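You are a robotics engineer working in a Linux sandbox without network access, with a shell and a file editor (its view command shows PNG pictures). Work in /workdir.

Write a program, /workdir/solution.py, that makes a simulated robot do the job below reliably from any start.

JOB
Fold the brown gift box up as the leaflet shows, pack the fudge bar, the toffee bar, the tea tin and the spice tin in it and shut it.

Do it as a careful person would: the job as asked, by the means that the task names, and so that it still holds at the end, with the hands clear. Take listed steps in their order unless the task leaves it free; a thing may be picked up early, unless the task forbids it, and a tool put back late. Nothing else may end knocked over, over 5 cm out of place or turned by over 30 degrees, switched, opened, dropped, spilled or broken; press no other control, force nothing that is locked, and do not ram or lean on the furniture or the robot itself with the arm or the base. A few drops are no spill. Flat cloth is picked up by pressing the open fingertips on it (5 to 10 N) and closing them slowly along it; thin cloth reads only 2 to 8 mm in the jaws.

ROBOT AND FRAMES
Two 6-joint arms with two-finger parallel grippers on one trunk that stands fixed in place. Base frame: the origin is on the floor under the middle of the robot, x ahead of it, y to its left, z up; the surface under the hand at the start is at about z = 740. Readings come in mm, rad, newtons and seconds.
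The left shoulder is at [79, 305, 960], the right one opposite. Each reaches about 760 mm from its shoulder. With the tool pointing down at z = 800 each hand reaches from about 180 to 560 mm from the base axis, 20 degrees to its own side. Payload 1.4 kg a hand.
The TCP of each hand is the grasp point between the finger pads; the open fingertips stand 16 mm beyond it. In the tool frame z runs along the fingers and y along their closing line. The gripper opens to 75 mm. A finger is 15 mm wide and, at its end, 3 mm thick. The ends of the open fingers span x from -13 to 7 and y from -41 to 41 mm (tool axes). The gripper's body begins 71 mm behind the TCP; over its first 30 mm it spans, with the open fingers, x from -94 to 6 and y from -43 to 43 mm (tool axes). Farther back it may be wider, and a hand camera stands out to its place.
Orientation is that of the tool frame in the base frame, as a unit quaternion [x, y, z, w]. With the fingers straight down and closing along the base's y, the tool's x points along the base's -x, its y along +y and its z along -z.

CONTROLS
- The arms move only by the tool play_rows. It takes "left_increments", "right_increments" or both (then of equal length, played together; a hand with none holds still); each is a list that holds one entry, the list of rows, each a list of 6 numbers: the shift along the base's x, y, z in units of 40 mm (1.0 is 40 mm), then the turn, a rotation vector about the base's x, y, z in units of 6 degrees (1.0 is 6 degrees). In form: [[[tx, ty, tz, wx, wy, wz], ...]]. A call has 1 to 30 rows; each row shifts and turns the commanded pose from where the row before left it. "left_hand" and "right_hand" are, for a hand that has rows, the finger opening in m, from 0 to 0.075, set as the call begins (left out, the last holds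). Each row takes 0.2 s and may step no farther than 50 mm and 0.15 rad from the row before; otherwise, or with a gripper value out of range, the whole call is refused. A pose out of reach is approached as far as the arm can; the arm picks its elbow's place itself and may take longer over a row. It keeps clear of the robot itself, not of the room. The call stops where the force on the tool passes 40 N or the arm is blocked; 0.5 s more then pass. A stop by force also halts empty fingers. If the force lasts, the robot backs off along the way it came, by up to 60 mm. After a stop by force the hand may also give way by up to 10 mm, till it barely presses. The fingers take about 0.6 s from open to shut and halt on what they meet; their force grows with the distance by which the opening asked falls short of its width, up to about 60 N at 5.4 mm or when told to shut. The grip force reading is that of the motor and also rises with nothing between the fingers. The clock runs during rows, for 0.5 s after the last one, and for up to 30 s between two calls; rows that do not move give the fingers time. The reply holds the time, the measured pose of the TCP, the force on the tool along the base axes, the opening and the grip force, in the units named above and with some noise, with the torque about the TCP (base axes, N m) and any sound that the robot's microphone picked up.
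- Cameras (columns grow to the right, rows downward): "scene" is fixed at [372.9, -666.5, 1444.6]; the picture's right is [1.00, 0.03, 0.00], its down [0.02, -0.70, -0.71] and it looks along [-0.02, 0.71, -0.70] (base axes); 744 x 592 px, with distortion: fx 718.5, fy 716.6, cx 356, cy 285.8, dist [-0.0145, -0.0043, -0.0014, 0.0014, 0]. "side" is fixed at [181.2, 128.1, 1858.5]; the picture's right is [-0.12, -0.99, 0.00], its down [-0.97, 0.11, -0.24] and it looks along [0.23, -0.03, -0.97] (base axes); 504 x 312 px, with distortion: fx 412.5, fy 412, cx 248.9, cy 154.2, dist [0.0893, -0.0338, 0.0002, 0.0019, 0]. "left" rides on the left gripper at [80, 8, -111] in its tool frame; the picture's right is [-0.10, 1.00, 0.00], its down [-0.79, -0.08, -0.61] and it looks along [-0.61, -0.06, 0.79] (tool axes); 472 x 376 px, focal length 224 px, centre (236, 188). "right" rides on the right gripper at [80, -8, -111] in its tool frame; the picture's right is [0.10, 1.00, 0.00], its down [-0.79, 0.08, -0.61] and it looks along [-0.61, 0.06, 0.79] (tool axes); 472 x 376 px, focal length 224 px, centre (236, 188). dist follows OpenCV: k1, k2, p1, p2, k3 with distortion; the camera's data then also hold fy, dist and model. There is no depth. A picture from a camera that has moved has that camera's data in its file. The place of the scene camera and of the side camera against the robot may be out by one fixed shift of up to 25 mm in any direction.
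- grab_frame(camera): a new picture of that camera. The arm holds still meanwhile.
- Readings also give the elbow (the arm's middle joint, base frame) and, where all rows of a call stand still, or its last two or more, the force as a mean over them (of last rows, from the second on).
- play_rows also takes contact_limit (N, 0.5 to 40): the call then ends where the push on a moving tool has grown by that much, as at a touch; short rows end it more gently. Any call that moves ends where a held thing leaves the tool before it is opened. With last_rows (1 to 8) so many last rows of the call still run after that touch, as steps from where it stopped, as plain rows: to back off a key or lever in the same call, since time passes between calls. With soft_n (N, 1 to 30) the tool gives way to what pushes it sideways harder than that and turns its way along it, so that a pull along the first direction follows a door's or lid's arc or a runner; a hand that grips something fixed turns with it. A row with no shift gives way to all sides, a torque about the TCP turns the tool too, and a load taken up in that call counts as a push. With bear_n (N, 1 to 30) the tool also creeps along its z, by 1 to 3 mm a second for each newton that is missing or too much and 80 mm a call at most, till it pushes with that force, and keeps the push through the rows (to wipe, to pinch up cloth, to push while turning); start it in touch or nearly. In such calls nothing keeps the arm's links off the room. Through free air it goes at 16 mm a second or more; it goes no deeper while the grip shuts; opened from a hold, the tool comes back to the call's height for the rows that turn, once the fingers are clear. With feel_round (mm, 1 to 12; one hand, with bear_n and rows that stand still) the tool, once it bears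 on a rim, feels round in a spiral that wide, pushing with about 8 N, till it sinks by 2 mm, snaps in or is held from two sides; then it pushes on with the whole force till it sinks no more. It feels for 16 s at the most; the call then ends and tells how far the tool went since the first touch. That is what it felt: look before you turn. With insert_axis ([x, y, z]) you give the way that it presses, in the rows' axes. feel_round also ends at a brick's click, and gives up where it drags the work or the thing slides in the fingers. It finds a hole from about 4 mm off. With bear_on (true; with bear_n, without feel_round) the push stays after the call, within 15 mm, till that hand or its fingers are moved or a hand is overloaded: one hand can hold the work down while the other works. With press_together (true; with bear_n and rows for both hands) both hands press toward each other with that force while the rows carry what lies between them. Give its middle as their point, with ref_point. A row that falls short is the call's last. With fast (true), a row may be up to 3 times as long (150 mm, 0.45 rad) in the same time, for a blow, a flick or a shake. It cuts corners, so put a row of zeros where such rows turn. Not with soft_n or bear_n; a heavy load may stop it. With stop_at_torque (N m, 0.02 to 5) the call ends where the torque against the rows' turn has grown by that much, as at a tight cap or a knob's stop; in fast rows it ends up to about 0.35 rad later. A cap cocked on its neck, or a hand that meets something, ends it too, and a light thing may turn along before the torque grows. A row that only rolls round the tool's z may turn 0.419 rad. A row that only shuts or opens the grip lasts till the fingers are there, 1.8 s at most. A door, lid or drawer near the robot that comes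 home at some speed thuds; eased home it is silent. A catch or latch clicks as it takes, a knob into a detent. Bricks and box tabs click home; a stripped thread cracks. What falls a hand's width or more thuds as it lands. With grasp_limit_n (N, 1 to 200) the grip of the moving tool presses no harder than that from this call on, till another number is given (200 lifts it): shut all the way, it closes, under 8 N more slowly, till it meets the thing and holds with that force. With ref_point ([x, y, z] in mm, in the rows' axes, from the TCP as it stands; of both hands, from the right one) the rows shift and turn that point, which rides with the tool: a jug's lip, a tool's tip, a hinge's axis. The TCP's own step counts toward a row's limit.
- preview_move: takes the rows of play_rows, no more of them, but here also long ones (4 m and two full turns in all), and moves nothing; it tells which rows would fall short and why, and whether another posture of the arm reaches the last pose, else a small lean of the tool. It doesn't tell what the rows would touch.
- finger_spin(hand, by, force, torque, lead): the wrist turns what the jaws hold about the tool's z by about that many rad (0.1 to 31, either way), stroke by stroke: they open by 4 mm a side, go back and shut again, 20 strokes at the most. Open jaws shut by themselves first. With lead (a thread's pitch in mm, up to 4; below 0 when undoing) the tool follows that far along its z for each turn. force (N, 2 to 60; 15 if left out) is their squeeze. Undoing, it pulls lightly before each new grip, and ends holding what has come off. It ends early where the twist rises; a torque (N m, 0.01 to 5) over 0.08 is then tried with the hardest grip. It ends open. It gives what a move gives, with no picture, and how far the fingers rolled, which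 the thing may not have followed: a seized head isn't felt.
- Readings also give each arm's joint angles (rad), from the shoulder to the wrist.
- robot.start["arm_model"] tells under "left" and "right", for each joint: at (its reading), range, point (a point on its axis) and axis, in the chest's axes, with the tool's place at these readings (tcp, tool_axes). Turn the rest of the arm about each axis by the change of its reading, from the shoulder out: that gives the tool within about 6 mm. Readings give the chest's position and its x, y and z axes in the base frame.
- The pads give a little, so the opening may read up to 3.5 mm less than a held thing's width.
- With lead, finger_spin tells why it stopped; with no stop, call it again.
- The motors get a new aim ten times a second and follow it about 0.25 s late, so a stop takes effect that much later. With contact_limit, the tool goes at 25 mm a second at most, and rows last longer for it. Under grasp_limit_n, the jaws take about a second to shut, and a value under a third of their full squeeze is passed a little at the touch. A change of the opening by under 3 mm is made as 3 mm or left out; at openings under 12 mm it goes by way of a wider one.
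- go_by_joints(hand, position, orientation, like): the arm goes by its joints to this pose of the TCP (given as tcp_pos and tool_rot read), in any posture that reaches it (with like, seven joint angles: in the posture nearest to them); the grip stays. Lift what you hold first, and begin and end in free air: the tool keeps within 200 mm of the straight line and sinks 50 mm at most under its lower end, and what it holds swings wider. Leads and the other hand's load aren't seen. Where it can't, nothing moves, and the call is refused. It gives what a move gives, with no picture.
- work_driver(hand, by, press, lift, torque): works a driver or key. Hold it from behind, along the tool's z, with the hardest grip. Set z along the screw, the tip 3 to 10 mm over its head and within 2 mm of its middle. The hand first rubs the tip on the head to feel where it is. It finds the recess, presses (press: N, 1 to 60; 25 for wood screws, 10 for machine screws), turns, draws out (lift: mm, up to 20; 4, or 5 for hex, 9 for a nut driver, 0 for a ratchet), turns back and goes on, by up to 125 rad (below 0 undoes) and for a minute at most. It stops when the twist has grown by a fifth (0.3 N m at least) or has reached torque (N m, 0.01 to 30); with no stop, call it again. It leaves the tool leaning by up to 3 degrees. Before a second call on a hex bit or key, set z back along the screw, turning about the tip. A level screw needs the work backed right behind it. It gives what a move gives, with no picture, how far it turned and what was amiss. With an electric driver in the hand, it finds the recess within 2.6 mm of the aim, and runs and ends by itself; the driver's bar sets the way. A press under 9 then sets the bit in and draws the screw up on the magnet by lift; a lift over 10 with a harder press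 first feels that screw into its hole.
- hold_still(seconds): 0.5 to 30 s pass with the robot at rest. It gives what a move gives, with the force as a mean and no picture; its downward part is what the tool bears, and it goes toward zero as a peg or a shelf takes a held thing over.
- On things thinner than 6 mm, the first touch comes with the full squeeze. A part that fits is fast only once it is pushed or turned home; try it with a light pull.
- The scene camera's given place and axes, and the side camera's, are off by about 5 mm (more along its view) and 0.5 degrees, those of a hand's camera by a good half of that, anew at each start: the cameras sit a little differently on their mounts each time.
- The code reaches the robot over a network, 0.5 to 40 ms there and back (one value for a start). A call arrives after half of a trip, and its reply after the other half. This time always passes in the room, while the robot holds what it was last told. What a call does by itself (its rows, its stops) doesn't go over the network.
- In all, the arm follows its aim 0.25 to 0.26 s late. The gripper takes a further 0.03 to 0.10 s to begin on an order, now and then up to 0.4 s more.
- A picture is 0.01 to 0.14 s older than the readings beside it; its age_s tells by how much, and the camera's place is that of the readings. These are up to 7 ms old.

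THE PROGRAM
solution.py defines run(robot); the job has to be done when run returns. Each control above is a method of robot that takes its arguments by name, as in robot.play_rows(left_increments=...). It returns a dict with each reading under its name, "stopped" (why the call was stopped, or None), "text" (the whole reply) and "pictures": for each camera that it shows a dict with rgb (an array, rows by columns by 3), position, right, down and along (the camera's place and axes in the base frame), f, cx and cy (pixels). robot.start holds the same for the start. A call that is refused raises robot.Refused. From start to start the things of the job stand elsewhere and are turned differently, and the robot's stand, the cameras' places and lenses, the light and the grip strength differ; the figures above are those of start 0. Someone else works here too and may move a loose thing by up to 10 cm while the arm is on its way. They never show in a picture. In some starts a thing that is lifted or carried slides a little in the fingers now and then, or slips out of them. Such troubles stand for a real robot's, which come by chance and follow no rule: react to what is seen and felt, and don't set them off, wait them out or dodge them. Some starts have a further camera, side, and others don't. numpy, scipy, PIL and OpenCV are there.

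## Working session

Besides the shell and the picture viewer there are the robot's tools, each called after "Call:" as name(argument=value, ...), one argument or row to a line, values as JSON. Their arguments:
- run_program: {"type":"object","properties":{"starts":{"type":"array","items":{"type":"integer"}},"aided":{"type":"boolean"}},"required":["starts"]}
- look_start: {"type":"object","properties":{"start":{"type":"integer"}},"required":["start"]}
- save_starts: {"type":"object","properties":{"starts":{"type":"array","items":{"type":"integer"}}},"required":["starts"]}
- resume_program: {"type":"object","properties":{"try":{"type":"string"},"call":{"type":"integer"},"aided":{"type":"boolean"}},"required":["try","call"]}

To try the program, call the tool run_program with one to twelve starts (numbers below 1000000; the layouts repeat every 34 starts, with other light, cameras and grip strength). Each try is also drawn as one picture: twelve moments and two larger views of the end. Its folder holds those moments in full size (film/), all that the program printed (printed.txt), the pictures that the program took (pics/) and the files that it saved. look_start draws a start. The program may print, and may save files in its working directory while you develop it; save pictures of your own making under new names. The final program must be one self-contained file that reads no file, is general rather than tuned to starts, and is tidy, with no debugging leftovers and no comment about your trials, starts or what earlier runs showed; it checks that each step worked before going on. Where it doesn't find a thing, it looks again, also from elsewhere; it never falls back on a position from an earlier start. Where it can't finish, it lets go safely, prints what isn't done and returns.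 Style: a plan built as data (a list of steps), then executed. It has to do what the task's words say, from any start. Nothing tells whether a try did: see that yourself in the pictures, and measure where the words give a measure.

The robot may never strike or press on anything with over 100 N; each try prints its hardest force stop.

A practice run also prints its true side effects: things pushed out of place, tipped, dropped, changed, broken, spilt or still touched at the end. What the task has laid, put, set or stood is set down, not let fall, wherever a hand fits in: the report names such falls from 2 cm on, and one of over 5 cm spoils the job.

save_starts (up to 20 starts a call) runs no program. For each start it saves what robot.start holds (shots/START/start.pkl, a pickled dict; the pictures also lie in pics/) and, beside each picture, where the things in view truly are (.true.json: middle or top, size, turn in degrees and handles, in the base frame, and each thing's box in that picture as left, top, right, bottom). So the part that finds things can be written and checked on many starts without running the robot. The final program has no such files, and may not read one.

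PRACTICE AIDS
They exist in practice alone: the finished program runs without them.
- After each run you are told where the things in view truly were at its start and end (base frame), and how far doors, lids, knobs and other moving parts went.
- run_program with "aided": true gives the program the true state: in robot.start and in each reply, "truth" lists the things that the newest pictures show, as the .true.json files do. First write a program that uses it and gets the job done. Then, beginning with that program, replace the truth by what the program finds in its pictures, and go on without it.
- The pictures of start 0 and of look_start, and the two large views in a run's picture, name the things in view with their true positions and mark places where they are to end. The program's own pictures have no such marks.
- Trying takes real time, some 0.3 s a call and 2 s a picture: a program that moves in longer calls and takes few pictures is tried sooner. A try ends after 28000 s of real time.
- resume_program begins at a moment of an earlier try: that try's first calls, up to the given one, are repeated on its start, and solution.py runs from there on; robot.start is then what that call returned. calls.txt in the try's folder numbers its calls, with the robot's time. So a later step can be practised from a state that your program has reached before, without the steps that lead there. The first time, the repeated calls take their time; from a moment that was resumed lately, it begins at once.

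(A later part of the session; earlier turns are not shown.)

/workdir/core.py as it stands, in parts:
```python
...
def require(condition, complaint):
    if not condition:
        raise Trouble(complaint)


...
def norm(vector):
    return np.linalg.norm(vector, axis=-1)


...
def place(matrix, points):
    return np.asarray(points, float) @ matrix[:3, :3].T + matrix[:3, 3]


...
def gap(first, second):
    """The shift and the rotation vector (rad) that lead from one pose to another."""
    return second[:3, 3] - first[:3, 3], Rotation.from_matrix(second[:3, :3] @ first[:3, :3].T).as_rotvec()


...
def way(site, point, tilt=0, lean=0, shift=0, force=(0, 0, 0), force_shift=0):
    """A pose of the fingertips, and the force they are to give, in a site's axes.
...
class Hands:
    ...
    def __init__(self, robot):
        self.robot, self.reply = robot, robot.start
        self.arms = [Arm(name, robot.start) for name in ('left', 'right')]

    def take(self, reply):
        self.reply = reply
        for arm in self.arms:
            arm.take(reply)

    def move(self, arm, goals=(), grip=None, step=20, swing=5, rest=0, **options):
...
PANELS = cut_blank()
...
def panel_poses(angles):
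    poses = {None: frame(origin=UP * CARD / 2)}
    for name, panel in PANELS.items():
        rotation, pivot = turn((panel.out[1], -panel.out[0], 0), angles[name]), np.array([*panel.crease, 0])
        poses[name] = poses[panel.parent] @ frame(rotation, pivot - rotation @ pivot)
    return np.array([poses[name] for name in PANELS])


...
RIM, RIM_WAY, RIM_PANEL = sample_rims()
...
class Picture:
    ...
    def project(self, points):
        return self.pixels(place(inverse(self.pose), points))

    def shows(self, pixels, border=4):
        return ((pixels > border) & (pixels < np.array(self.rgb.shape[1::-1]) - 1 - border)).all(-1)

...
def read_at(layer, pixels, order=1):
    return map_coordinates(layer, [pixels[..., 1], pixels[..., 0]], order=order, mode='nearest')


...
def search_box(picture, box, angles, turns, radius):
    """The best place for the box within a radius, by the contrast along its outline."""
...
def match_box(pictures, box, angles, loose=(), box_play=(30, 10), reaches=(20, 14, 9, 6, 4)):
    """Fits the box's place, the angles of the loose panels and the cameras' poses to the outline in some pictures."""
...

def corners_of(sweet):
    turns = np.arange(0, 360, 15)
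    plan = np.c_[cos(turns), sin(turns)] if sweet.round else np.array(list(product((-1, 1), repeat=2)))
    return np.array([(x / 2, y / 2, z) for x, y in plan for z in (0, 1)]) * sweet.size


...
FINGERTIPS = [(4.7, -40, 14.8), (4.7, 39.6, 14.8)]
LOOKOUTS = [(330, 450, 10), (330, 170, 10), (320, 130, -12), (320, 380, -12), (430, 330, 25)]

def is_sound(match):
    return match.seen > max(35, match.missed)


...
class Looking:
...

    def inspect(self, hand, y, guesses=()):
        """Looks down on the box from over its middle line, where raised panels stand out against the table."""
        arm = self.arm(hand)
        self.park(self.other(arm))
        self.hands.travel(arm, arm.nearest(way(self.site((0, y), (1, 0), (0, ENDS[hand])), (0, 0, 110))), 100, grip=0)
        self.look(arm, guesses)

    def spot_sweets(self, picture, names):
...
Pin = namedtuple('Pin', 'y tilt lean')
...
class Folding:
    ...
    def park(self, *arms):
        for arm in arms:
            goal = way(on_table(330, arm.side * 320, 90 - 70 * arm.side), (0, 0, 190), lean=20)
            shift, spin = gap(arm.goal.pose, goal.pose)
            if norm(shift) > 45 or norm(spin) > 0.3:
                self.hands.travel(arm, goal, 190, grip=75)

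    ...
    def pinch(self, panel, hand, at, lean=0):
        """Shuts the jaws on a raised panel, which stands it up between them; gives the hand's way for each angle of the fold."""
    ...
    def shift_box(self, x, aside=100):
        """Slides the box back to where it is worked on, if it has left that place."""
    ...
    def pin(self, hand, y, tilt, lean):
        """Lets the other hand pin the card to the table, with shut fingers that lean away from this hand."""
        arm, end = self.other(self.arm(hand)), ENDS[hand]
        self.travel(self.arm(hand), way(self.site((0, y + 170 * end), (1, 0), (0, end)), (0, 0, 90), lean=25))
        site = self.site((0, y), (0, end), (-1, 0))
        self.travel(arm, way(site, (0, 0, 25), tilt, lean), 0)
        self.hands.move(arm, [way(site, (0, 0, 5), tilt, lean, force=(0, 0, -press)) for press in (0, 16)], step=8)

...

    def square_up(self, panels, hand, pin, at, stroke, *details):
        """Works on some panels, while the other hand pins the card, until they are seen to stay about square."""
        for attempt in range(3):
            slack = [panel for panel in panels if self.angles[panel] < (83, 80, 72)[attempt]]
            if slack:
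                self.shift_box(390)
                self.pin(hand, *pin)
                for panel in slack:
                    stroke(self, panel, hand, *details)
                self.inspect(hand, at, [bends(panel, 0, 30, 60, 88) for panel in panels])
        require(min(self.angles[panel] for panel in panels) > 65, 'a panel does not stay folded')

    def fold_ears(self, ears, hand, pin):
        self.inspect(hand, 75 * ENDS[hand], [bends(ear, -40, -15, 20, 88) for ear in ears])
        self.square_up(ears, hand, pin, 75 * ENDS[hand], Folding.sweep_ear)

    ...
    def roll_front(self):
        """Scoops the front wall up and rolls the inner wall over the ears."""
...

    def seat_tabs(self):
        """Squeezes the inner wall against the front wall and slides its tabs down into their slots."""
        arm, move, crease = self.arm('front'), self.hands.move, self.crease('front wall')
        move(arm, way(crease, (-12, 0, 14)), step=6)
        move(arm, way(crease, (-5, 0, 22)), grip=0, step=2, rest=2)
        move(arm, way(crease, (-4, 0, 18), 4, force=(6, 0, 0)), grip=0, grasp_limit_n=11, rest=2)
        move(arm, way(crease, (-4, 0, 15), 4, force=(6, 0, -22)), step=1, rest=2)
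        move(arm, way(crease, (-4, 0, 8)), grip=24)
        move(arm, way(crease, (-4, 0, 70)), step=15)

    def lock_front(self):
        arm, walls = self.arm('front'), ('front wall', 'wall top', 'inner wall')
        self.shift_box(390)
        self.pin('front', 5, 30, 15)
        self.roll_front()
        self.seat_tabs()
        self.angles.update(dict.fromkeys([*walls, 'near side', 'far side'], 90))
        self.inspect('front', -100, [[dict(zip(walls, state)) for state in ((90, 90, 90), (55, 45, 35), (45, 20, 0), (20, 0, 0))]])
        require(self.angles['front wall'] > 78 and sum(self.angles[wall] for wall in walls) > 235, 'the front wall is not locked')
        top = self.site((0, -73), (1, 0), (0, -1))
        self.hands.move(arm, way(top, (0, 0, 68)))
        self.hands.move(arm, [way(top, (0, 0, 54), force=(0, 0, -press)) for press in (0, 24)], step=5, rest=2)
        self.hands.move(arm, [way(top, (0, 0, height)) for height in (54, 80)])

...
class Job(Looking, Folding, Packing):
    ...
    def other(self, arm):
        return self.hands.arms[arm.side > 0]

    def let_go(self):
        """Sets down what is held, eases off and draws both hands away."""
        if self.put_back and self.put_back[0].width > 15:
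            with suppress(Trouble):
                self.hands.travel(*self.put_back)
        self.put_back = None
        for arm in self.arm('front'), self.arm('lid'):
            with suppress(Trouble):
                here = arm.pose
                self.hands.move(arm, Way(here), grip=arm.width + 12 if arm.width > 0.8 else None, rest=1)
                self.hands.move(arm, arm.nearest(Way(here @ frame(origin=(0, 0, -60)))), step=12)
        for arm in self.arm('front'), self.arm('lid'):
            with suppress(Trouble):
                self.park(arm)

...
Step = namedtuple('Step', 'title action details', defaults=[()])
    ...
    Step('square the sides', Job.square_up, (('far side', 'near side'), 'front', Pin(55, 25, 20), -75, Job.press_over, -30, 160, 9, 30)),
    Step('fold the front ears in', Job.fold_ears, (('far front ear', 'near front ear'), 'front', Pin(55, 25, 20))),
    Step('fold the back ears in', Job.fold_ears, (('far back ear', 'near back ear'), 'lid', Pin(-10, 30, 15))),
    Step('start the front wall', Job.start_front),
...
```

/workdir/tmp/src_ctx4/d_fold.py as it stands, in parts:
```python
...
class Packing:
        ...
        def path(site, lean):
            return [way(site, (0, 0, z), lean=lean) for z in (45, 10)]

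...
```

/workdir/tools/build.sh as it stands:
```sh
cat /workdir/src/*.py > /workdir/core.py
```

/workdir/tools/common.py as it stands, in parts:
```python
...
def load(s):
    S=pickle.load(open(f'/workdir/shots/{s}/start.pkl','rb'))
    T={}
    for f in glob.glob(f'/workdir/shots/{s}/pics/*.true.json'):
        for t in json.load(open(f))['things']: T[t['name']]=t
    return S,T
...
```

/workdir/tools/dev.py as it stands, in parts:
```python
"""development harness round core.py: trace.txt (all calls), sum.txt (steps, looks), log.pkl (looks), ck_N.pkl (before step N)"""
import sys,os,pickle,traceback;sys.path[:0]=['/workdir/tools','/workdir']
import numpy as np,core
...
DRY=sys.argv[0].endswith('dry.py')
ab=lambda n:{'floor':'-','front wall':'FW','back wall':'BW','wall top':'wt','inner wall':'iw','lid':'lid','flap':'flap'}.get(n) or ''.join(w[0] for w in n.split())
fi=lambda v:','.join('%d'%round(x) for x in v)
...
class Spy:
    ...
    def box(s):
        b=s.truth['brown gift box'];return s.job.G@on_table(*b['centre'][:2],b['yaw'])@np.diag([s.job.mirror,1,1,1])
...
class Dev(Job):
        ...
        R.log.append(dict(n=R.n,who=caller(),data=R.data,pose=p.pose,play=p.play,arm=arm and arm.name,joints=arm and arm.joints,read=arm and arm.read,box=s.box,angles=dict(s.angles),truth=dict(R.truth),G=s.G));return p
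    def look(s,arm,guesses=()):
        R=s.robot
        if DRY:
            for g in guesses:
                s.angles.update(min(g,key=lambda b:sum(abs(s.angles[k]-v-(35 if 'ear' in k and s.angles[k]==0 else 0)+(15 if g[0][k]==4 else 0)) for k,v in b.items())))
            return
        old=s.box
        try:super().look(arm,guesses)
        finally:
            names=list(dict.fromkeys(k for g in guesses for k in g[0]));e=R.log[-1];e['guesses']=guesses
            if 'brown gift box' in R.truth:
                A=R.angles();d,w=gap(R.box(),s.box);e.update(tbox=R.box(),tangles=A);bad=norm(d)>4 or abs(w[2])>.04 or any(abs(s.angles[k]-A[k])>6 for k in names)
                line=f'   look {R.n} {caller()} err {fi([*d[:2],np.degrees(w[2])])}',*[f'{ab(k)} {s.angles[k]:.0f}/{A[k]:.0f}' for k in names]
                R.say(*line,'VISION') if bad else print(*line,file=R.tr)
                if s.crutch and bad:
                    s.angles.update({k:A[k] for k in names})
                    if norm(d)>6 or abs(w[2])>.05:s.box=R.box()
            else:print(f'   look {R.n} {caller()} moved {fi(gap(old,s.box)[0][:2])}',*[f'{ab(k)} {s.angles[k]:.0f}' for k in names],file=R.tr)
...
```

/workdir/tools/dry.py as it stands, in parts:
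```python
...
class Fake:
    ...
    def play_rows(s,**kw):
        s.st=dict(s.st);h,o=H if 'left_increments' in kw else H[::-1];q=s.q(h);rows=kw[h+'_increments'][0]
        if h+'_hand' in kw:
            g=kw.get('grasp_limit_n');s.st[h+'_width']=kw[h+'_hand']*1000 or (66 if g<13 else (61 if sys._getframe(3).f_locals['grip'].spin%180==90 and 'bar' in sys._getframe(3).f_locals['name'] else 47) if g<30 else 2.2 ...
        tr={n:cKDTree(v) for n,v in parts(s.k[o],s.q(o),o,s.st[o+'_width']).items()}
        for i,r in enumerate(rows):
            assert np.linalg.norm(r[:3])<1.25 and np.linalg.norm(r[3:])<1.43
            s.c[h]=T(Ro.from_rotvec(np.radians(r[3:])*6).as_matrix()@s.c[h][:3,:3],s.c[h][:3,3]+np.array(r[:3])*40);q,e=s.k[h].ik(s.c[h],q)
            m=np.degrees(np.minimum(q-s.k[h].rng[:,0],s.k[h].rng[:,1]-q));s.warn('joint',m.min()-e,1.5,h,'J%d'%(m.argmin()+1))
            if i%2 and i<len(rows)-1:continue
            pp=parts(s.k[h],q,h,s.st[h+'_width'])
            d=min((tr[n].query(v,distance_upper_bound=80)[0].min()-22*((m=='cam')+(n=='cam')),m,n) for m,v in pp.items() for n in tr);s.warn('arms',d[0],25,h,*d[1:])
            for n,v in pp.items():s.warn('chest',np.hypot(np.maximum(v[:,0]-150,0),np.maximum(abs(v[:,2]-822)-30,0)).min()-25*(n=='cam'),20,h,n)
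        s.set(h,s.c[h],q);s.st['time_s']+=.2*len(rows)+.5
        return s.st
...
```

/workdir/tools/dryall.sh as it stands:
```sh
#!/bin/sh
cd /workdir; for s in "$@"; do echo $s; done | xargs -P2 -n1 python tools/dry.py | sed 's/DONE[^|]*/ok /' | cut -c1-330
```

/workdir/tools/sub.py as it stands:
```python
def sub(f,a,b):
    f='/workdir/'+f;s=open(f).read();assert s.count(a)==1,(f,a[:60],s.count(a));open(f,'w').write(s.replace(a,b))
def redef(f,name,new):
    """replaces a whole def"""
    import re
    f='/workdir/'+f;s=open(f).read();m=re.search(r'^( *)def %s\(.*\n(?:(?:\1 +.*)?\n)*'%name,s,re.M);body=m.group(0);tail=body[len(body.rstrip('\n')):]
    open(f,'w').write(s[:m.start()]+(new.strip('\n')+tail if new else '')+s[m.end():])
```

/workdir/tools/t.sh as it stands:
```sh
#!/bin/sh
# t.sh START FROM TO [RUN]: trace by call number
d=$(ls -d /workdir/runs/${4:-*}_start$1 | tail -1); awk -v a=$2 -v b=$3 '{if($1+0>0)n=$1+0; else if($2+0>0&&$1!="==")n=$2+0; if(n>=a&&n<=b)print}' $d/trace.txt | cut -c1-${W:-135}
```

View /workdir/tmp/m.png

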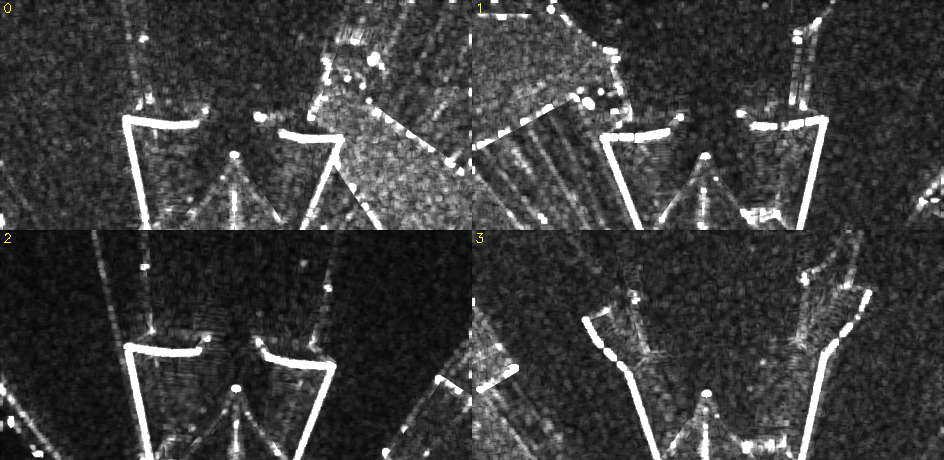

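```bash
cd /workdir && export OMP_NUM_THREADS=1; cat > tmp/p.py <<'E'
import sys;sys.path.insert(0,'/workdir/tools')
from sub import *
A='src/a_base.py';B='src/b_see.py';C='src/c_look.py';D='src/d_fold.py';F='src/f_job.py'
sub(B,"def corners_of(sweet):",'''def sight_cut_edge(picture, box, angles, panel):
    """The angle of a side, an ear or a wing by its upper edge, where the open flutes of the card look speckled."""
    speckle = abs(cv2.cornerMinEigenVal(picture.value / np.percentile(picture.value[:200], 70), 5)) ** 0.5
    number, choices = list(PANELS).index(panel), range(-70, 135) if 'ear' in panel else range(25, 120)
    edge, slips = RIM[(RIM_PANEL == number) & (abs(RIM[:, 0]) > 121)], np.outer(range(-4, 5), box[:3, 1])[:, None]
    points = np.array([place(box @ panel_poses({**angles, panel: angle})[number], edge) + slips for angle in choices])
    pixels = picture.project(points)
    scores = (np.tanh(read_at(speckle, pixels) / 0.1) * picture.shows(pixels)).mean(2).max(1)
    require(scores.max() > 1.5 * np.median(scores), f'the {panel} is not in sight')
    return choices[scores.argmax()]


def corners_of(sweet):''')
redef(C,'look','''
    def look(self, arm, guesses=(), edges=()):
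        """Updates the box's place from an arm's camera and the scene camera.

        Each guess is a list of ways in which some panels may be bent; the one that fits best is taken and refined.
        The panels named as edges are measured by their cut edges.
        """
        pictures = [self.picture(arm), self.picture()]
        swaying = [panel for panel in SWAYING if 15 < self.angles[panel] != 90]
        match = match_box(pictures, self.box, self.angles, swaying)
        if match.seen < 2 * match.missed + 20:
            places = [search_box(picture, self.box, self.angles, range(-40, 41, 5), radius) for picture in pictures for radius in (50, 140)]
            match = max([match] + [match_box(pictures, box, self.angles, swaying) for box in places], key=merit)
        angles = dict(self.angles)
        for panel in edges:
            angles[panel] = sight_cut_edge(pictures[0], match.box, angles, panel) + 0.01
        for bends in guesses or [[{}]] * bool(edges):
            match = max((match_box(pictures, match.box, {**angles, **bend}, list({*bend, *swaying}), (3, 1), (14, 9, 6, 4))
                         for bend in bends), key=merit)
            angles.update({panel: match.angles[panel] for panel in bends[0]})
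        require(is_sound(match), 'the box does not look as it should')
        self.box, self.angles = match.box, angles
''')
sub(C,"LOOKOUTS =","SWAYING = ['near side', 'far side', 'back wall']\nLOOKOUTS =")
sub(C,"def inspect(self, hand, y, guesses=()):","def inspect(self, hand, y, guesses=(), edges=()):")
sub(C,"        self.look(arm, guesses)\n","        self.look(arm, guesses, edges)\n")
redef(D,'square_up','''
    def square_up(self, panels, hand, pin, at, stroke, *details):
        """Works on some panels, while the other hand pins the card, until they are seen to stay about square."""
        edges = [PANELS[panel].parent for panel in panels if 'ear' in panel] + list(panels)
        self.inspect(hand, at, edges=edges)
        for least in 80, 78, 72:
            slack = [panel for panel in panels if self.angles[panel] < least]
            if slack:
                self.shift_box(390)
                self.pin(hand, *pin)
                for panel in slack:
                    stroke(self, panel, hand, *details)
                self.inspect(hand, at, edges=edges)
        require(min(self.angles[panel] for panel in panels) > 65, 'a panel does not stay folded')
''')
redef(D,'fold_ears','''
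    def straighten(self, side):
        """Pinches a side, which the work on its ears has pushed outward, upright again."""
        arm = self.arm('front')
        self.shift_box(390)
        self.park(self.other(arm))
        self.hands.move(arm, self.pinch(side, 'front', -25)(94), rest=1)
        self.hands.move(arm, grip=40, rest=2)
        self.inspect('front', -75, edges=[side])
        require(self.angles[side] > 72, f'the {side} does not stay up')
''')
sub(F,"Job.fold_ears, (('far front ear', 'near front ear'), 'front', Pin(55, 25, 20))","Job.square_up, (('far front ear', 'near front ear'), 'front', Pin(55, 25, 20), -75, Job.sweep_ear)")
sub(F,"Job.fold_ears, (('far back ear', 'near back ear'), 'lid', Pin(-10, 30, 15))),","Job.square_up, (('far back ear', 'near back ear'), 'lid', Pin(-10, 30, 15), 75, Job.sweep_ear)),\n    Step('straighten the far side', Job.straighten, ('far side',)),")
redef(D,'seat_tabs','''
    def seat_tabs(self):
        """Squeezes the inner wall against the front wall and slides its tabs down into their slots."""
        arm, move, crease = self.arm('front'), self.hands.move, self.crease('front wall')
        move(arm, [way(crease, (-4, 0, 17)), way(crease, (-5, 0, 23))], grip=0, step=3, rest=2)
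        require(5 < arm.width < 16, 'the inner wall is not down')
        move(arm, way(crease, (-4, 0, 18), 4, force=(6, 0, 0)), grip=0, grasp_limit_n=11, rest=2)
        move(arm, way(crease, (-4, 0, 15), 4, force=(6, 0, -22)), step=1, rest=2)
        move(arm, way(crease, (-4, 0, 8)), grip=24 if 'click' in self.hands.heard else 75)
        move(arm, way(crease, (-4, 0, 70)), step=15)
''')
sub(D,"        self.roll_front()\n","        self.roll_front()\n        self.hands.heard = ''\n")
sub(A,"self.robot, self.reply = robot, robot.start\n","self.robot, self.reply, self.heard = robot, robot.start, ''\n")
sub(A,"        self.reply = reply\n","        self.reply = reply\n        self.heard += reply['text'].partition('heard:')[2].partition('\\n')[0]\n")
sub(F,"grip=arm.width + 12 if arm.width > 0.8 else None, rest=1","grip=75 if arm.width > 0.8 else None, rest=2")
sub('tools/dev.py',"def look(s,arm,guesses=()):","def look(s,arm,guesses=(),edges=()):")
sub('tools/dev.py',"super().look(arm,guesses)","super().look(arm,guesses,edges)")
sub('tools/dev.py',"for k in g[0]));e=R.log[-1];e['guesses']=guesses","for k in g[0]))+list(edges);e=R.log[-1];e.update(guesses=guesses,edges=edges)")
sub('tools/dev.py',"        if DRY:\n            for g in guesses:","        if DRY:\n            s.angles.update({k:-35 for k in edges if s.angles[k]==0})\n            for g in guesses:")
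E
python tmp/p.py; sh tools/build.sh; cat > tools/relook.py <<'E'
"""relook.py RUN_startS ... : replays the logged looks with the present code; prints the bad ones"""
import sys,os,pickle,time;sys.path[:0]=['/workdir/tools','/workdir']
from core import *
from dev import ab,fi
for r in sys.argv[1:]:
    L=pickle.load(open(f'/workdir/runs/{r}/log.pkl','rb'))['log'];E=[];EA=[];out=[]
    for i,e in enumerate(L):
        if 'tbox' not in e or e['n']<int(os.environ.get('N',0)):continue
        class J(Looking):
            def picture(s,arm=None):
                x=L[i-1] if arm else e;p=Picture(x['data']);p.pose,p.play=x['pose'],x['play'];return p
        j=J();j.box,j.angles=e['box'],dict(e['angles']);g,ed=e['guesses'],e.get('edges',[])
        if 'edges' not in e and e['who'].endswith(('square_u','fold_ear')):
            ps=[k for x in g for k in x[0]];g,ed=(),[PANELS[p].parent for p in ps if 'ear' in p]+ps
        names=[k for x in g for k in x[0]]+list(ed);A=e['tangles'];bad=''
        try:j.look(1,g,ed)
        except Trouble as t:bad=str(t)
        d,w=gap(e['tbox'],j.box);E.append(norm(d));EA+=[abs(j.angles[k]-A[k]) for k in names]
        if bad or norm(d)>4 or any(abs(j.angles[k]-A[k])>5 for k in names):out.append(f"{e['n']} {e['who'][-8:]} {fi([*d[:2],np.degrees(w[2])])} "+' '.join(f'{ab(k)} {j.angles[k]:.0f}/{A[k]:.0f}' for k in names)+' '+bad)
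    print(r,len(E),np.percentile(E,(50,90)).round(1),np.percentile(EA,(50,90)).round(1),*out,sep=' | ')
E
python tools/relook.py 047_start13 & python tools/relook.py 047_start6; wait
```

```text
047_start6 | 26 | [1.6 4.9] | [ 3.3 52.8] | 71 look:677 4,-3,0   | 87 look:677 6,-3,0 ns -4/7  | 173 look:677 0,2,-1 fs 22/27  | 229 look:677 4,-1,0   | 244 look:677 -1,0,0 ffe 60/89 nfe 89/88  | 249 look:677 4,1,0 fbe -5/-37 nbe -36/-32  | 267 look:677 6,2,0 fbe 21/-37 nbe -32/-32  | 285 look:677 5,1,0 fbe 14/-37 nbe 88/-32  | 291 look:677 5,0,0  
047_start13 | 33 | [1.5 2.7] | [ 1.4 46. ] | 266 look:677 -4,1,0   | 280 look:677 0,1,0 ffe 25/89 nfe -31/-32  | 321 look:677 0,0,0 fbe 62/88 nbe 62/88  | 360 look:677 43,92,-90 FW 90/38 wt 90/0 iw 90/121 the box does not look as it should
```

```bash
cd /workdir && export OMP_NUM_THREADS=1; sed -i "s/e\['who'\].endswith(('square_u','fold_ear'))/'88' in str(g)/; s/ {e\['who'\]\[-8:\]}//" tools/relook.py; python tools/relook.py 047_start13 & python tools/relook.py 047_start6; wait; printf "import sys; sys.path.insert(0,'/workdir/tools')\nimport dev\ndef run(robot):dev.go(robot,crutch=True)\n" > solution.py; sed -i "s/2.2 if dev.caller()\[:5\] in('pinch','raise') else 0/2.2 if dev.caller()[:5] in('pinch','raise') else 8*(dev.caller()[:4]=='seat')/" tools/dry.py; sh tools/dryall.sh 13 23 6 32 | cut -c1-400
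```

```text
047_start6 | 26 | [1.6 5.2] | [ 2.5 17.5] | 71 4,-3,0   | 87 6,-3,0 ns -4/7  | 173 0,2,-1 fs 22/27  | 219 -5,0,0 - 0/0 fs 85/89 ns 87/84 the floor is not in sight | 229 4,-1,0   | 249 5,0,0 fs 66/82 ns 89/81 fbe -66/-37 nbe -30/-32  | 267 6,1,0 fs 69/82 ns 87/81 fbe -60/-37 nbe -31/-32  | 285 5,0,0 fs 69/82 ns 87/81 fbe -60/-37 nbe -30/-32  | 291 5,0,0  
047_start13 | 33 | [1.5 2.7] | [ 1.8 79.9] | 230 -2,1,1 - 0/0 fs 85/89 ns 87/84 the floor is not in sight | 234 -1,1,0 fs 89/89 ns -31/84 ffe -37/-37 nfe 41/-32  | 260 1,-1,0 fs 83/82 ns -26/84 ffe 86/89 nfe 40/-32  | 266 -4,1,0   | 280 0,1,0 fs 82/82 ns -28/84 ffe 87/89 nfe 39/-32  | 360 43,92,-90 FW 90/38 wt 90/0 iw 90/121 the box does not look as it should
23 | ok | 656 | park:829<inspect arms 7 right finger finger
13 | ok | 670 | park:829<inspect arms 7 left finger finger
6 | ok | 645 | park:829<inspect arms 7 left finger finger
32 | ok | 620 | park:829<inspect arms 7 right finger finger/workdir/core.py:545: RuntimeWarning: Mean of empty slice.
  scores = (np.tanh(read_at(speckle, pixels) / 0.1) * picture.shows(pixels)).mean(2).max(1)
numpy/_core/_methods.py:136: RuntimeWarning: invalid value encountered in divide
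  ret = um.true_divide(
/workdir/core.py:545: RuntimeWarning: Mean of empty slice.
  scores = (np.tanh(read_at(speckle, pixels) / 0.1) * picture.shows(pixels)).mean(2).max(1)
numpy/_core/_methods.py:136: RuntimeWarning: invalid value encountered in divide
  ret = um.true_divide(
```

```bash
cd /workdir && export OMP_NUM_THREADS=1; sed -i "s/if 'ear' in panel/if panel.endswith('ear')/" src/*.py; python - <<'E'
import sys;sys.path.insert(0,'/workdir/tools')
from sub import *
sub('src/d_fold.py',"move(arm, way(crease, (-4, 0, 70)), step=15)","move(arm, [way(crease, (-4, 0, 70)), way(crease, (25, 0, 100))], step=15)")
E
sh tools/build.sh; python tools/relook.py 047_start13 &  sh tools/dryall.sh 13 | cut -c1-400; wait
```

```text
047_start13 | 33 | [1.5 2.7] | [1.3 3.6] | 230 -2,1,1 - 0/0 fs 85/89 ns 87/84 the floor is not in sight | 266 -4,1,0   | 360 43,92,-90 FW 90/38 wt 90/0 iw 90/121 the box does not look as it should
13 | ok | 667
/workdir/core.py:545: RuntimeWarning: Mean of empty slice.
  scores = (np.tanh(read_at(speckle, pixels) / 0.1) * picture.shows(pixels)).mean(2).max(1)
numpy/_core/_methods.py:136: RuntimeWarning: invalid value encountered in divide
  ret = um.true_divide(
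```

Call:
run_program(
  starts=[13,23,6,32],
  aided=true,
)

```text
start 13: the program ran to its end; ended at 191 s after 110 calls; force stops 0; side effects: none; picture: runs/049_start13/film.png
truly, at the start (base frame, mm): brown gift box middle [456.0, 40.0, 741.0], turned -44.0 degrees; fudge bar middle [650.0, 379.0, 751.0], turned 25.0 degrees; brown gift box inside top [457.0, 41.0, 743.0], turned -44.0 degrees; toffee bar middle [365.0, -286.0, 751.0], turned 74.0 degrees; tea tin middle [437.0, 303.0, 751.0], turned -140.0 degrees; spice tin middle [550.0, -225.0, 751.0], turned 171.0 degrees; brown gift box inner wall middle [343.0, -77.0, 741.0], turned to -0.0 degrees (shut 90.0, open 0.0); brown gift box wall top middle [363.0, -57.0, 741.0], turned to -0.0 degrees (shut 90.0, open 0.0); brown gift box front wall middle [383.0, -36.0, 741.0], turned to -0.0 degrees (shut 90.0, open 0.0); brown gift box right front ear middle [462.0, -112.0, 741.0], turned to -0.0 degrees (shut 90.0, open 0.0); brown gift box left front ear middle [304.0, 40.0, 741.0], turned to -0.0 degrees (shut 90.0, open 0.0); brown gift box left side middle [377.0, 116.0, 741.0], turned to -0.0 degrees (shut 90.0, open 0.0); brown gift box right side middle [535.0, -36.0, 741.0], turned to -0.0 degrees (shut 90.0, open 0.0); brown gift box left back ear middle [449.0, 191.0, 741.0], turned to 0.0 degrees (shut 90.0, open 0.0); brown gift box back wall middle [528.0, 115.0, 741.0], turned to -0.0 degrees (shut 90.0, open 0.0); brown gift box left lid wing middle [528.0, 258.0, 741.0], turned to 0.0 degrees (shut 90.0, open 0.0)
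truly, at the end (base frame, mm): brown gift box middle [456.0, 40.0, 741.0], turned -44.0 degrees; fudge bar middle [650.0, 379.0, 751.0], turned 25.0 degrees; brown gift box inside top [457.0, 41.0, 743.0], turned -44.0 degrees; toffee bar middle [365.0, -286.0, 751.0], turned 74.0 degrees; tea tin middle [437.0, 303.0, 751.0], turned -140.0 degrees; spice tin middle [550.0, -225.0, 751.0], turned 171.0 degrees; brown gift box left back ear middle [449.0, 191.0, 741.0], turned to 0.0 degrees (shut 90.0, open 0.0); brown gift box left lid wing middle [528.0, 258.0, 741.0], turned to 0.0 degrees (shut 90.0, open 0.0); brown gift box left side middle [377.0, 116.0, 741.0], turned to -0.0 degrees (shut 90.0, open 0.0); brown gift box inner wall middle [343.0, -77.0, 741.0], turned to -0.0 degrees (shut 90.0, open 0.0); brown gift box right front ear middle [462.0, -112.0, 741.0], turned to -0.0 degrees (shut 90.0, open 0.0); brown gift box wall top middle [363.0, -57.0, 741.0], turned to -0.0 degrees (shut 90.0, open 0.0); brown gift box left front ear middle [304.0, 40.0, 741.0], turned to -0.0 degrees (shut 90.0, open 0.0); brown gift box back wall middle [528.0, 115.0, 741.0], turned to -0.0 degrees (shut 90.0, open 0.0); brown gift box front wall middle [383.0, -36.0, 741.0], turned to -0.0 degrees (shut 90.0, open 0.0); brown gift box lid middle [597.0, 187.0, 741.0], turned to 0.0 degrees (shut 90.0, open 0.0)
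truly, parts that move: brown gift box inner wall turns from 90 (shut) to 0 (open) degrees: -0 at the start, -0 to -0 on the way, -0 at the end; brown gift box wall top turns from 90 (shut) to 0 (open) degrees: -0 at the start, -0 to -0 on the way, -0 at the end; brown gift box front wall turns from 90 (shut) to 0 (open) degrees: -0 at the start, -0 to -0 on the way, -0 at the end; brown gift box right front ear turns from 90 (shut) to 0 (open) degrees: -0 at the start, -0 to -0 on the way, -0 at the end; brown gift box left front ear turns from 90 (shut) to 0 (open) degrees: -0 at the start, -0 to -0 on the way, -0 at the end; brown gift box left side turns from 90 (shut) to 0 (open) degrees: -0 at the start, -0 to -0 on the way, -0 at the end; brown gift box right side turns from 90 (shut) to 0 (open) degrees: -0 at the start, -0 to -0 on the way, -0 at the end; brown gift box left back ear turns from 90 (shut) to 0 (open) degrees: 0 at the start, 0 to 0 on the way, 0 at the end

start 23: the program ran to its end; ended at 585 s after 378 calls; force stops 0; side effects: none; picture: runs/049_start23/film.png
truly, at the start (base frame, mm): brown gift box middle [448.0, -107.0, 741.0], turned 131.0 degrees; fudge bar middle [370.0, 169.0, 751.0], turned -172.0 degrees; brown gift box inside top [447.0, -108.0, 743.0], turned 131.0 degrees; toffee bar middle [633.0, -474.0, 751.0], turned 67.0 degrees; tea tin middle [560.0, 312.0, 751.0], turned -5.0 degrees; spice tin middle [479.0, -371.0, 751.0], turned -34.0 degrees; brown gift box left lid wing middle [356.0, -318.0, 741.0], turned to 0.0 degrees (shut 90.0, open 0.0); brown gift box lid flap middle [222.0, -303.0, 741.0], turned to 0.0 degrees (shut 90.0, open 0.0); brown gift box lid middle [294.0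, -241.0, 741.0], turned to 0.0 degrees (shut 90.0, open 0.0); brown gift box left back ear middle [441.0, -258.0, 741.0], turned to 0.0 degrees (shut 90.0, open 0.0)
truly, at the end (base frame, mm): brown gift box middle [383.0, 110.0, 742.0], turned 180.0 degrees; fudge bar middle [468.0, 521.0, 751.0], turned -152.0 degrees; brown gift box inside top [383.0, 108.0, 743.0], turned 180.0 degrees; toffee bar middle [633.0, -474.0, 751.0], turned 67.0 degrees; tea tin middle [429.0, 402.0, 751.0], turned 12.0 degrees; spice tin middle [479.0, -371.0, 751.0], turned -34.0 degrees; brown gift box inner wall middle [383.0, 244.0, 787.0], turned to 30.3 degrees (shut 90.0, open 0.0); brown gift box wall top middle [383.0, 240.0, 759.0], turned to 39.2 degrees (shut 90.0, open 0.0); brown gift box right front ear middle [324.0, 188.0, 771.0], turned to 85.8 degrees (shut 90.0, open 0.0); brown gift box front wall middle [383.0, 214.0, 749.0], turned to 16.5 degrees (shut 90.0, open 0.0); brown gift box lid flap middle [382.0, -189.0, 742.0], turned to 0.0 degrees (shut 90.0, open 0.0); brown gift box left front ear middle [438.0, 186.0, 767.0], turned to 88.9 degrees (shut 90.0, open 0.0); brown gift box right side middle [295.0, 110.0, 767.0], turned to 82.5 degrees (shut 90.0, open 0.0); brown gift box right lid wing middle [283.0, -97.0, 742.0], turned to 0.3 degrees (shut 90.0, open 0.0); brown gift box lid middle [382.0, -94.0, 741.0], turned to -0.0 degrees (shut 90.0, open 0.0); brown gift box left side middle [467.0, 110.0, 767.0], turned to 89.9 degrees (shut 90.0, open 0.0)
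truly, parts that move: brown gift box left lid wing turns from 90 (shut) to 0 (open) degrees: 0 at the start, 0 to 0.1 on the way, 0.1 at the end; brown gift box lid flap turns from 90 (shut) to 0 (open) degrees: 0 at the start, 0 to 0 on the way, 0 at the end; brown gift box lid turns from 90 (shut) to 0 (open) degrees: 0 at the start, -0.1 to 0.2 on the way, -0 at the end; brown gift box left back ear turns from 90 (shut) to 0 (open) degrees: 0 at the start, -77.6 to 166.9 on the way, 85.8 at the end; brown gift box right front ear turns from 90 (shut) to 0 (open) degrees: -0 at the start, -47.4 to 171.4 on the way, 85.8 at the end; brown gift box right side turns from 90 (shut) to 0 (open) degrees: 0 at the start, 0 to 152.6 on the way, 82.5 at the end; brown gift box back wall turns from 90 (shut) to 0 (open) degrees: -0 at the start, -1.8 to 0.3 on the way, 0 at the end; brown gift box right lid wing turns from 90 (shut) to 0 (open) degrees: 0 at the start, 0 to 0.3 on the way, 0.3 at the end

start 6: the program ran to its end; ended at 616 s after 393 calls; force stops 0; side effects: none; picture: runs/049_start6/film.png
truly, at the start (base frame, mm): brown gift box middle [408.0, -57.0, 741.0], turned -20.0 degrees; fudge bar middle [543.0, 381.0, 751.0], turned -100.0 degrees; brown gift box inside top [408.0, -55.0, 743.0], turned -20.0 degrees; toffee bar middle [337.0, -446.0, 751.0], turned -46.0 degrees; tea tin middle [266.0, 134.0, 751.0], turned -132.0 degrees; spice tin middle [412.0, -334.0, 751.0], turned -167.0 degrees; brown gift box left back ear middle [340.0, 78.0, 741.0], turned to 0.0 degrees (shut 90.0, open 0.0); brown gift box inner wall middle [353.0, -210.0, 741.0], turned to -0.0 degrees (shut 90.0, open 0.0); brown gift box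 wall top middle [363.0, -183.0, 741.0], turned to -0.0 degrees (shut 90.0, open 0.0); brown gift box left lid wing middle [384.0, 172.0, 741.0], turned to 0.0 degrees (shut 90.0, open 0.0); brown gift box front wall middle [373.0, -156.0, 741.0], turned to -0.0 degrees (shut 90.0, open 0.0); brown gift box left front ear middle [269.0, -119.0, 741.0], turned to -0.0 degrees (shut 90.0, open 0.0); brown gift box left side middle [305.0, -20.0, 741.0], turned to -0.0 degrees (shut 90.0, open 0.0); brown gift box back wall middle [443.0, 42.0, 741.0], turned to -0.0 degrees (shut 90.0, open 0.0); brown gift box lid middle [476.0, 135.0, 741.0], turned to 0.0 degrees (shut 90.0, open 0.0); brown gift box right front ear middle [476.0, -193.0, 741.0], turned to -0.0 degrees (shut 90.0, open 0.0)
truly, at the end (base frame, mm): brown gift box middle [382.0, -109.0, 742.0], turned 0.0 degrees; fudge bar middle [543.0, 381.0, 751.0], turned -100.0 degrees; brown gift box inside top [382.0, -107.0, 743.0], turned 0.0 degrees; toffee bar middle [337.0, -446.0, 751.0], turned -46.0 degrees; tea tin middle [409.0, 401.0, 751.0], turned -60.0 degrees; spice tin middle [468.0, -400.0, 751.0], turned -169.0 degrees; brown gift box inner wall middle [382.0, -243.0, 787.0], turned to 25.9 degrees (shut 90.0, open 0.0); brown gift box wall top middle [382.0, -239.0, 759.0], turned to 41.7 degrees (shut 90.0, open 0.0); brown gift box left front ear middle [326.0, -186.0, 769.0], turned to 85.9 degrees (shut 90.0, open 0.0); brown gift box front wall middle [382.0, -212.0, 749.0], turned to 16.2 degrees (shut 90.0, open 0.0); brown gift box right front ear middle [439.0, -191.0, 769.0], turned to 76.9 degrees (shut 90.0, open 0.0); brown gift box lid flap middle [382.0, 191.0, 742.0],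 turned to 0.0 degrees (shut 90.0, open 0.0); brown gift box left side middle [297.0, -109.0, 767.0], turned to 86.8 degrees (shut 90.0, open 0.0); brown gift box left lid wing middle [283.0, 99.0, 742.0], turned to 0.3 degrees (shut 90.0, open 0.0); brown gift box right side middle [468.0, -109.0, 767.0], turned to 86.4 degrees (shut 90.0, open 0.0); brown gift box lid middle [382.0, 96.0, 741.0], turned to 0.0 degrees (shut 90.0, open 0.0)
truly, parts that move: brown gift box left back ear turns from 90 (shut) to 0 (open) degrees: 0 at the start, -67.9 to 171.9 on the way, 88.3 at the end; brown gift box inner wall turns from 90 (shut) to 0 (open) degrees: -0 at the start, -0 to 76.3 on the way, 25.9 at the end; brown gift box wall top turns from 90 (shut) to 0 (open) degrees: -0 at the start, -0 to 98 on the way, 41.7 at the end; brown gift box left lid wing turns from 90 (shut) to 0 (open) degrees: 0 at the start, 0 to 0.3 on the way, 0.3 at the end; brown gift box front wall turns from 90 (shut) to 0 (open) degrees: -0 at the start, -0 to 90.4 on the way, 16.2 at the end; brown gift box left front ear turns from 90 (shut) to 0 (open) degrees: -0 at the start, -67.9 to 170.4 on the way, 85.9 at the end; brown gift box left side turns from 90 (shut) to 0 (open) degrees: -0 at the start, -0 to 158.7 on the way, 86.8 at the end; brown gift box back wall turns from 90 (shut) to 0 (open) degrees: -0 at the start, -1.6 to 0.6 on the way, -0 at the end

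start 32: the program ran to its end; ended at 185 s after 100 calls; force stops 0; side effects: none; picture: runs/049_start32/film.png
truly, at the start (base frame, mm): brown gift box middle [392.0, 22.0, 741.0], turned 170.0 degrees; fudge bar middle [337.0, 372.0, 751.0], turned -130.0 degrees; brown gift box inside top [392.0, 20.0, 743.0], turned 170.0 degrees; toffee bar middle [591.0, -284.0, 751.0], turned 40.0 degrees; tea tin middle [390.0, 271.0, 751.0], turned 16.0 degrees; spice tin middle [385.0, -361.0, 751.0], turned 137.0 degrees; brown gift box right front ear middle [302.0, 144.0, 741.0], turned to -0.0 degrees (shut 90.0, open 0.0); brown gift box right side middle [284.0, 41.0, 741.0], turned to -0.0 degrees (shut 90.0, open 0.0); brown gift box front wall middle [410.0, 125.0, 741.0], turned to -0.0 degrees (shut 90.0, open 0.0); brown gift box wall top middle [415.0, 154.0, 741.0], turned to -0.0 degrees (shut 90.0, open 0.0); brown gift box inner wall middle [420.0, 182.0, 741.0], turned to -0.0 degrees (shut 90.0, open 0.0); brown gift box right lid wing middle [259.0, -165.0, 741.0], turned to 0.0 degrees (shut 90.0, open 0.0); brown gift box lid middle [357.0, -179.0, 741.0], turned to 0.0 degrees (shut 90.0, open 0.0); brown gift box right back ear middle [266.0, -62.0, 741.0], turned to 0.0 degrees (shut 90.0, open 0.0); brown gift box back wall middle [374.0, -81.0, 741.0], turned to -0.0 degrees (shut 90.0, open 0.0); brown gift box lid flap middle [341.0, -273.0, 741.0], turned to 0.0 degrees (shut 90.0, open 0.0)
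truly, at the end (base frame, mm): brown gift box middle [392.0, 22.0, 741.0], turned 170.0 degrees; fudge bar middle [337.0, 372.0, 751.0], turned -130.0 degrees; brown gift box inside top [392.0, 20.0, 743.0], turned 170.0 degrees; toffee bar middle [591.0, -284.0, 751.0], turned 40.0 degrees; tea tin middle [390.0, 271.0, 751.0], turned 16.0 degrees; spice tin middle [385.0, -361.0, 751.0], turned 137.0 degrees; brown gift box lid flap middle [341.0, -273.0, 741.0], turned to 0.0 degrees (shut 90.0, open 0.0); brown gift box lid middle [357.0, -179.0, 741.0], turned to 0.0 degrees (shut 90.0, open 0.0); brown gift box right lid wing middle [259.0, -165.0, 741.0], turned to 0.0 degrees (shut 90.0, open 0.0); brown gift box inner wall middle [420.0, 182.0, 741.0], turned to -0.0 degrees (shut 90.0, open 0.0); brown gift box left lid wing middle [454.0, -199.0, 741.0], turned to 0.0 degrees (shut 90.0, open 0.0); brown gift box right front ear middle [302.0, 144.0, 741.0], turned to -0.0 degrees (shut 90.0, open 0.0); brown gift box wall top middle [415.0, 154.0, 741.0], turned to -0.0 degrees (shut 90.0, open 0.0); brown gift box front wall middle [410.0, 125.0, 741.0], turned to -0.0 degrees (shut 90.0, open 0.0); brown gift box back wall middle [374.0, -81.0, 741.0], turned to -0.0 degrees (shut 90.0, open 0.0); brown gift box right back ear middle [266.0, -62.0, 741.0], turned to 0.0 degrees (shut 90.0, open 0.0)
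truly, parts that move: brown gift box right front ear turns from 90 (shut) to 0 (open) degrees: -0 at the start, -0 to -0 on the way, -0 at the end; brown gift box right side turns from 90 (shut) to 0 (open) degrees: -0 at the start, -0 to -0 on the way, -0 at the end; brown gift box front wall turns from 90 (shut) to 0 (open) degrees: -0 at the start, -0 to -0 on the way, -0 at the end; brown gift box wall top turns from 90 (shut) to 0 (open) degrees: -0 at the start, -0 to -0 on the way, -0 at the end; brown gift box inner wall turns from 90 (shut) to 0 (open) degrees: -0 at the start, -0 to -0 on the way, -0 at the end; brown gift box right lid wing turns from 90 (shut) to 0 (open) degrees: 0 at the start, 0 to 0 on the way, 0 at the end; brown gift box lid turns from 90 (shut) to 0 (open) degrees: 0 at the start, 0 to 0 on the way, 0 at the end; brown gift box right back ear turns from 90 (shut) to 0 (open) degrees: 0 at the start, 0 to 0 on the way, 0 at the end
```

```bash
cd /workdir; cat > tools/s.sh <<'E'
#!/bin/sh
# s.sh [RUN]: compact summaries of a run
r=${1:-$(ls /workdir/runs | tail -1 | cut -c1-3)}
for d in /workdir/runs/${r}_*; do echo; echo "## ${d##*/}"; sed -E 's/^== ([0-9]+) [a-z ]+ ([0-9]+)-[0-9]+ t[0-9]+/[\1@\2/; s/^ +look/look/; s/ VISION//; s/:[0-9]+<[a-z_]+//; s/out of reach, approached as far as the arm can://' $d/sum.txt | cut -c1-${W:-130} | tr '\n' '|'; done; echo
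E
sh tools/s.sh
```

```text
## 049_start13
!! 35 find the box: the right camera does not make out the blank|!! 58 find the box: the right hand cannot reach|!! 81 find the box: the right hand cannot reach|!! 104 find the box: the right hand cannot reach|[0@0|
## 049_start23
gauge -1,-2,0 mirror -1.0 0,0,0,2,0,2 0,0,0,0,1,0|[0@0|[1@36|[2@38|[3@62 ns:55|look 181 check:927 err 4,-3,0 fs 77/72|[4@115 fs:72|[5@182 ns:82 nfe:-25 nbe:-25 fs:89 ffe:-38 fbe:-38|[6@215 nfe:89 fs:82 ffe:89|[7@240 ns:73 nbe:86 fs:72 fbe:86|[8@266 fs:90|[9@282 FW:26 ns:83|!! 308 lock the front wall: the inner wall is not down|!! 329 lock the front wall: the inner wall is not down|!! 350 lock the front wall: the inner wall is not down|!! 371 lock the front wall: the inner wall is not down|[10@298 FW:16 wt:39 iw:30|
## 049_start32
!! 20 find the box: the right hand cannot reach|!! 43 find the box: the right hand cannot reach|!! 70 find the box: the right hand cannot reach|!! 95 find the box: the right hand cannot reach|[0@0|
## 049_start6
!! 23 find the box: the right hand cannot reach|gauge 0,-1,0 mirror 1.0 0,0,0,4,0,-1 0,0,0,1,0,0|[0@0|[1@63|[2@65|look 141 check:927 err -2,0,0 ns 17/24|[3@90 ns:57|look 194 check:927 err -2,1,0 fs 65/72|[4@157 fs:72|[5@195 ns:86 nfe:-33 nbe:-33 fs:88 ffe:-35 fbe:-35|[6@230 ns:81 nfe:88 fs:82 ffe:87|[7@255 ns:75 nbe:88 fs:72 fbe:86|[8@281 fs:89|[9@297 FW:27 ns:87|!! 323 lock the front wall: the inner wall is not down|!! 344 lock the front wall: the inner wall is not down|look 355 inspect err 3,3,0|!! 365 lock the front wall: the inner wall is not down|!! 386 lock the front wall: the inner wall is not down|[10@313 FW:16 wt:42 iw:26 ffe:77|
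```

```bash
cd /workdir; sh tools/t.sh 23 299 312|grep -v park;sh tools/t.sh 23 325 329; sh tools/t.sh 6 315 323; sh tools/t.sh 6 340 344;  sh tools/t.sh 32 17 21; sh tools/t.sh 6 91 150 | grep -v "look.*approach" | cut -c1-80
```

```text
299 pin:952 l e-1,0,-1 F0,0,2 w0 
300 pin:954 r e0,2,1 F1,0,2 w0 
301 pin:955 r e3,3,3 F0,-1,20 w0 
302 roll_fro:1051 l e1,1,-1 F0,0,2 w0 
303 roll_fro:1052 l e0,-1,-1 F-4,-2,2 w0 
304 roll_fro:1053 l e0,5,-1 F-1,1,1 w0 FW:66 wt:4 iw:3
305 roll_fro:1054 l e-1,7,-6 F-1,2,0 w50 FW:83
306 roll_fro:1055 l e-2,0,-4 F-1,2,-4 w50 FW:90
307 roll_fro:1056 l e0,6,-1 F-2,-2,4 w50 wt:98 iw:54 ns:90 nfe:92 ffe:92
308 seat_tab:1061 l e-1,1,-2 F0,5,-4 w17 wt:81 iw:84
!! 308 lock the front wall: the inner wall is not down
309 let_go:1313 l e-1,-1,-2 F-1,1,1 w75 FW:57 wt:52 iw:42 ns:82 nfe:89 ffe:89
310 let_go:1314 l e-1,-1,-1 F0,-1,-2 w75 FW:51
311 let_go:1313 r e-3,0,-1 F-1,-2,-2 w0 B:(381,107,0,0)
312 let_go:1314 r e-2,0,-3 F2,3,-2 w0 
325 roll_fro:1053 l e-1,0,-2 F-2,1,2 w0 
326 roll_fro:1054 l e-1,0,-4 F-1,1,1 w50 
327 roll_fro:1055 l e-2,-8,0 F0,1,-2 w50 
328 roll_fro:1056 l e-7,31,-6 F-3,1,0 w50 FW:12 nfe:86
329 seat_tab:1061 l e-7,51,7 F2,8,2 w2 FW:32 wt:57 iw:13
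!! 329 lock the front wall: the inner wall is not down
315 pin:954 l e0,-2,0 F-1,2,2 w0 
316 pin:955 l e-2,-6,3 F0,1,20 w0 
317 roll_fro:1051 r e-1,1,-3 F1,0,1 w0 
318 roll_fro:1052 r e-2,1,1 F-1,0,2 w0 
319 roll_fro:1053 r e-1,-5,-3 F2,-2,2 w0 FW:63 wt:5 iw:4
320 roll_fro:1054 r e-1,-7,-6 F0,-2,0 w50 FW:80
321 roll_fro:1055 r e-2,-2,-4 F4,-2,-3 w50 FW:87
322 roll_fro:1056 r e0,-6,2 F-4,2,4 w50 FW:90 wt:98 iw:59 ns:90 nfe:91
323 seat_tab:1061 r e-1,2,1 F-2,-4,0 w18 wt:87 iw:76
!! 323 lock the front wall: the inner wall is not down
340 roll_fro:1053 r e-2,0,-2 F-4,0,1 w0 
341 roll_fro:1054 r e-2,0,-2 F0,0,0 w50 
342 roll_fro:1055 r e-3,7,0 F0,-1,-2 w50 
343 roll_fro:1056 r e-8,-31,-6 F-3,0,3 w50 FW:16
344 seat_tab:1061 r e-9,-49,7 F0,-8,3 w2 FW:28 wt:66 iw:7 ffe:83
!! 344 lock the front wall: the inner wall is not down
17 circle_b:703 l e0,0,2 F-7,3,-1 w75 
19 park:829<circle_b l e0,0,1 F4,-1,2 w75 
20 park:829<circle_b l e0,2,1 F3,0,2 w75 
!! 20 find the box: the right hand cannot reach
21 let_go:1313 l e-3,0,-1 F-3,-1,-2 w75 
91 park:829<fold_pan r e0,1,0 F3,-1,1 w75 
92 approach:835<fold_pan l e-4,1,-1 F-1,2,2 w75 
95 pry:848 l e-1,-1,0 F2,-2,1 w75 
96 pry:849 l e0,0,2 F3,-6,4 w75 
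97 pry:852 l e-1,-2,1 F1,-2,24 w75 
98 pry:853 l e-3,2,2 F-7,2,20 w67 B:(405,-56,-19,0)
99 pry:857 l e-6,4,2 F-8,5,21 w66 ns:14
100 pry:857 l e-6,6,3 F-8,4,20 w65 ns:25
101 pry:858 l e-3,2,3 F0,-3,18 w69 ns:6
102 pry:852 l e-1,-2,3 F0,-3,21 w75 
103 pry:853 l e-2,1,2 F-8,4,23 w66 
104 pry:857 l e-5,4,3 F-8,3,21 w66 ns:16
105 pry:857 l e-6,5,3 F-8,4,19 w65 ns:27
106 pry:857 l e-6,6,4 F-8,5,20 w60 ns:35
107 pry:858 l e-5,4,5 F2,-3,18 w69 ns:12
108 pry:859 l e-3,4,3 F2,-2,1 w75 
109 check:926 l e0,2,0 F-2,3,0 w75 B:(408,-57,-19,0)
   look 111 check:927 err -2,0,0 ns 8/12
112 approach:835<fold_pan l e-3,4,-5 F0,-1,1 w75 
115 pry:848 l e-1,1,-1 F0,1,2 w75 
116 pry:849 l e-1,2,2 F2,-4,6 w75 
117 pry:852 l e-1,-2,2 F-3,2,22 w75 
118 pry:853 l e-1,1,2 F-6,0,24 w64 
119 pry:857 l e-4,4,2 F-8,4,23 w63 ns:26
120 pry:857 l e-6,5,3 F-7,2,20 w60 ns:36
121 pry:857 l e-7,8,5 F-10,6,19 w55 ns:45
122 pry:858 l e-8,5,5 F0,-1,17 w69 ns:18
123 pry:859 l e-6,5,3 F0,-2,1 w75 
124 check:926 l e1,3,-1 F1,-1,0 w75 
   look 126 check:927 err -2,0,0 ns 13/18
127 approach:835<fold_pan l e0,0,-2 F1,0,1 w75 
130 pry:848 l e-2,-2,-2 F0,0,2 w75 
131 pry:849 l e-1,-2,2 F2,-5,4 w75 
132 pry:852 l e-2,-4,1 F1,-2,24 w75 
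133 pry:853 l e-2,-2,2 F-7,1,22 w65 
134 pry:857 l e-7,2,3 F-6,2,21 w60 ns:34
135 pry:857 l e-9,4,4 F-7,4,21 w57 ns:45
136 pry:857 l e-10,5,5 F0,-4,21 w52 ns:53
137 pry:858 l e-10,4,5 F1,-3,19 w69 ns:24
138 pry:859 l e-5,3,4 F2,-4,-1 w75 
139 check:926 l e1,1,0 F-6,6,-1 w75 
   look 141 check:927 err -2,0,0 ns 17/24 VISION
142 approach:835<pinch l e-3,-1,-5 F3,-4,0 w75 
145 pinch:867 l e-2,0,-2 F-1,2,2 w75 
146 pinch:868 l e-2,-1,0 F-1,0,2 w75 
147 pinch:869 l e4,-9,29 F-5,1,11 w2 B:(416,-64,-19,0) ns:88
148 pinch:870 l e5,-4,1 F-2,1,0 w2 B:(416,-61,-19,0)
149 drag:911 l e3,-1,3 F-3,8,1 w2 B:(377,-98,0,2)
150 fold_pan:941 l e5,0,0 F-5,6,3 w2 ns:112
```

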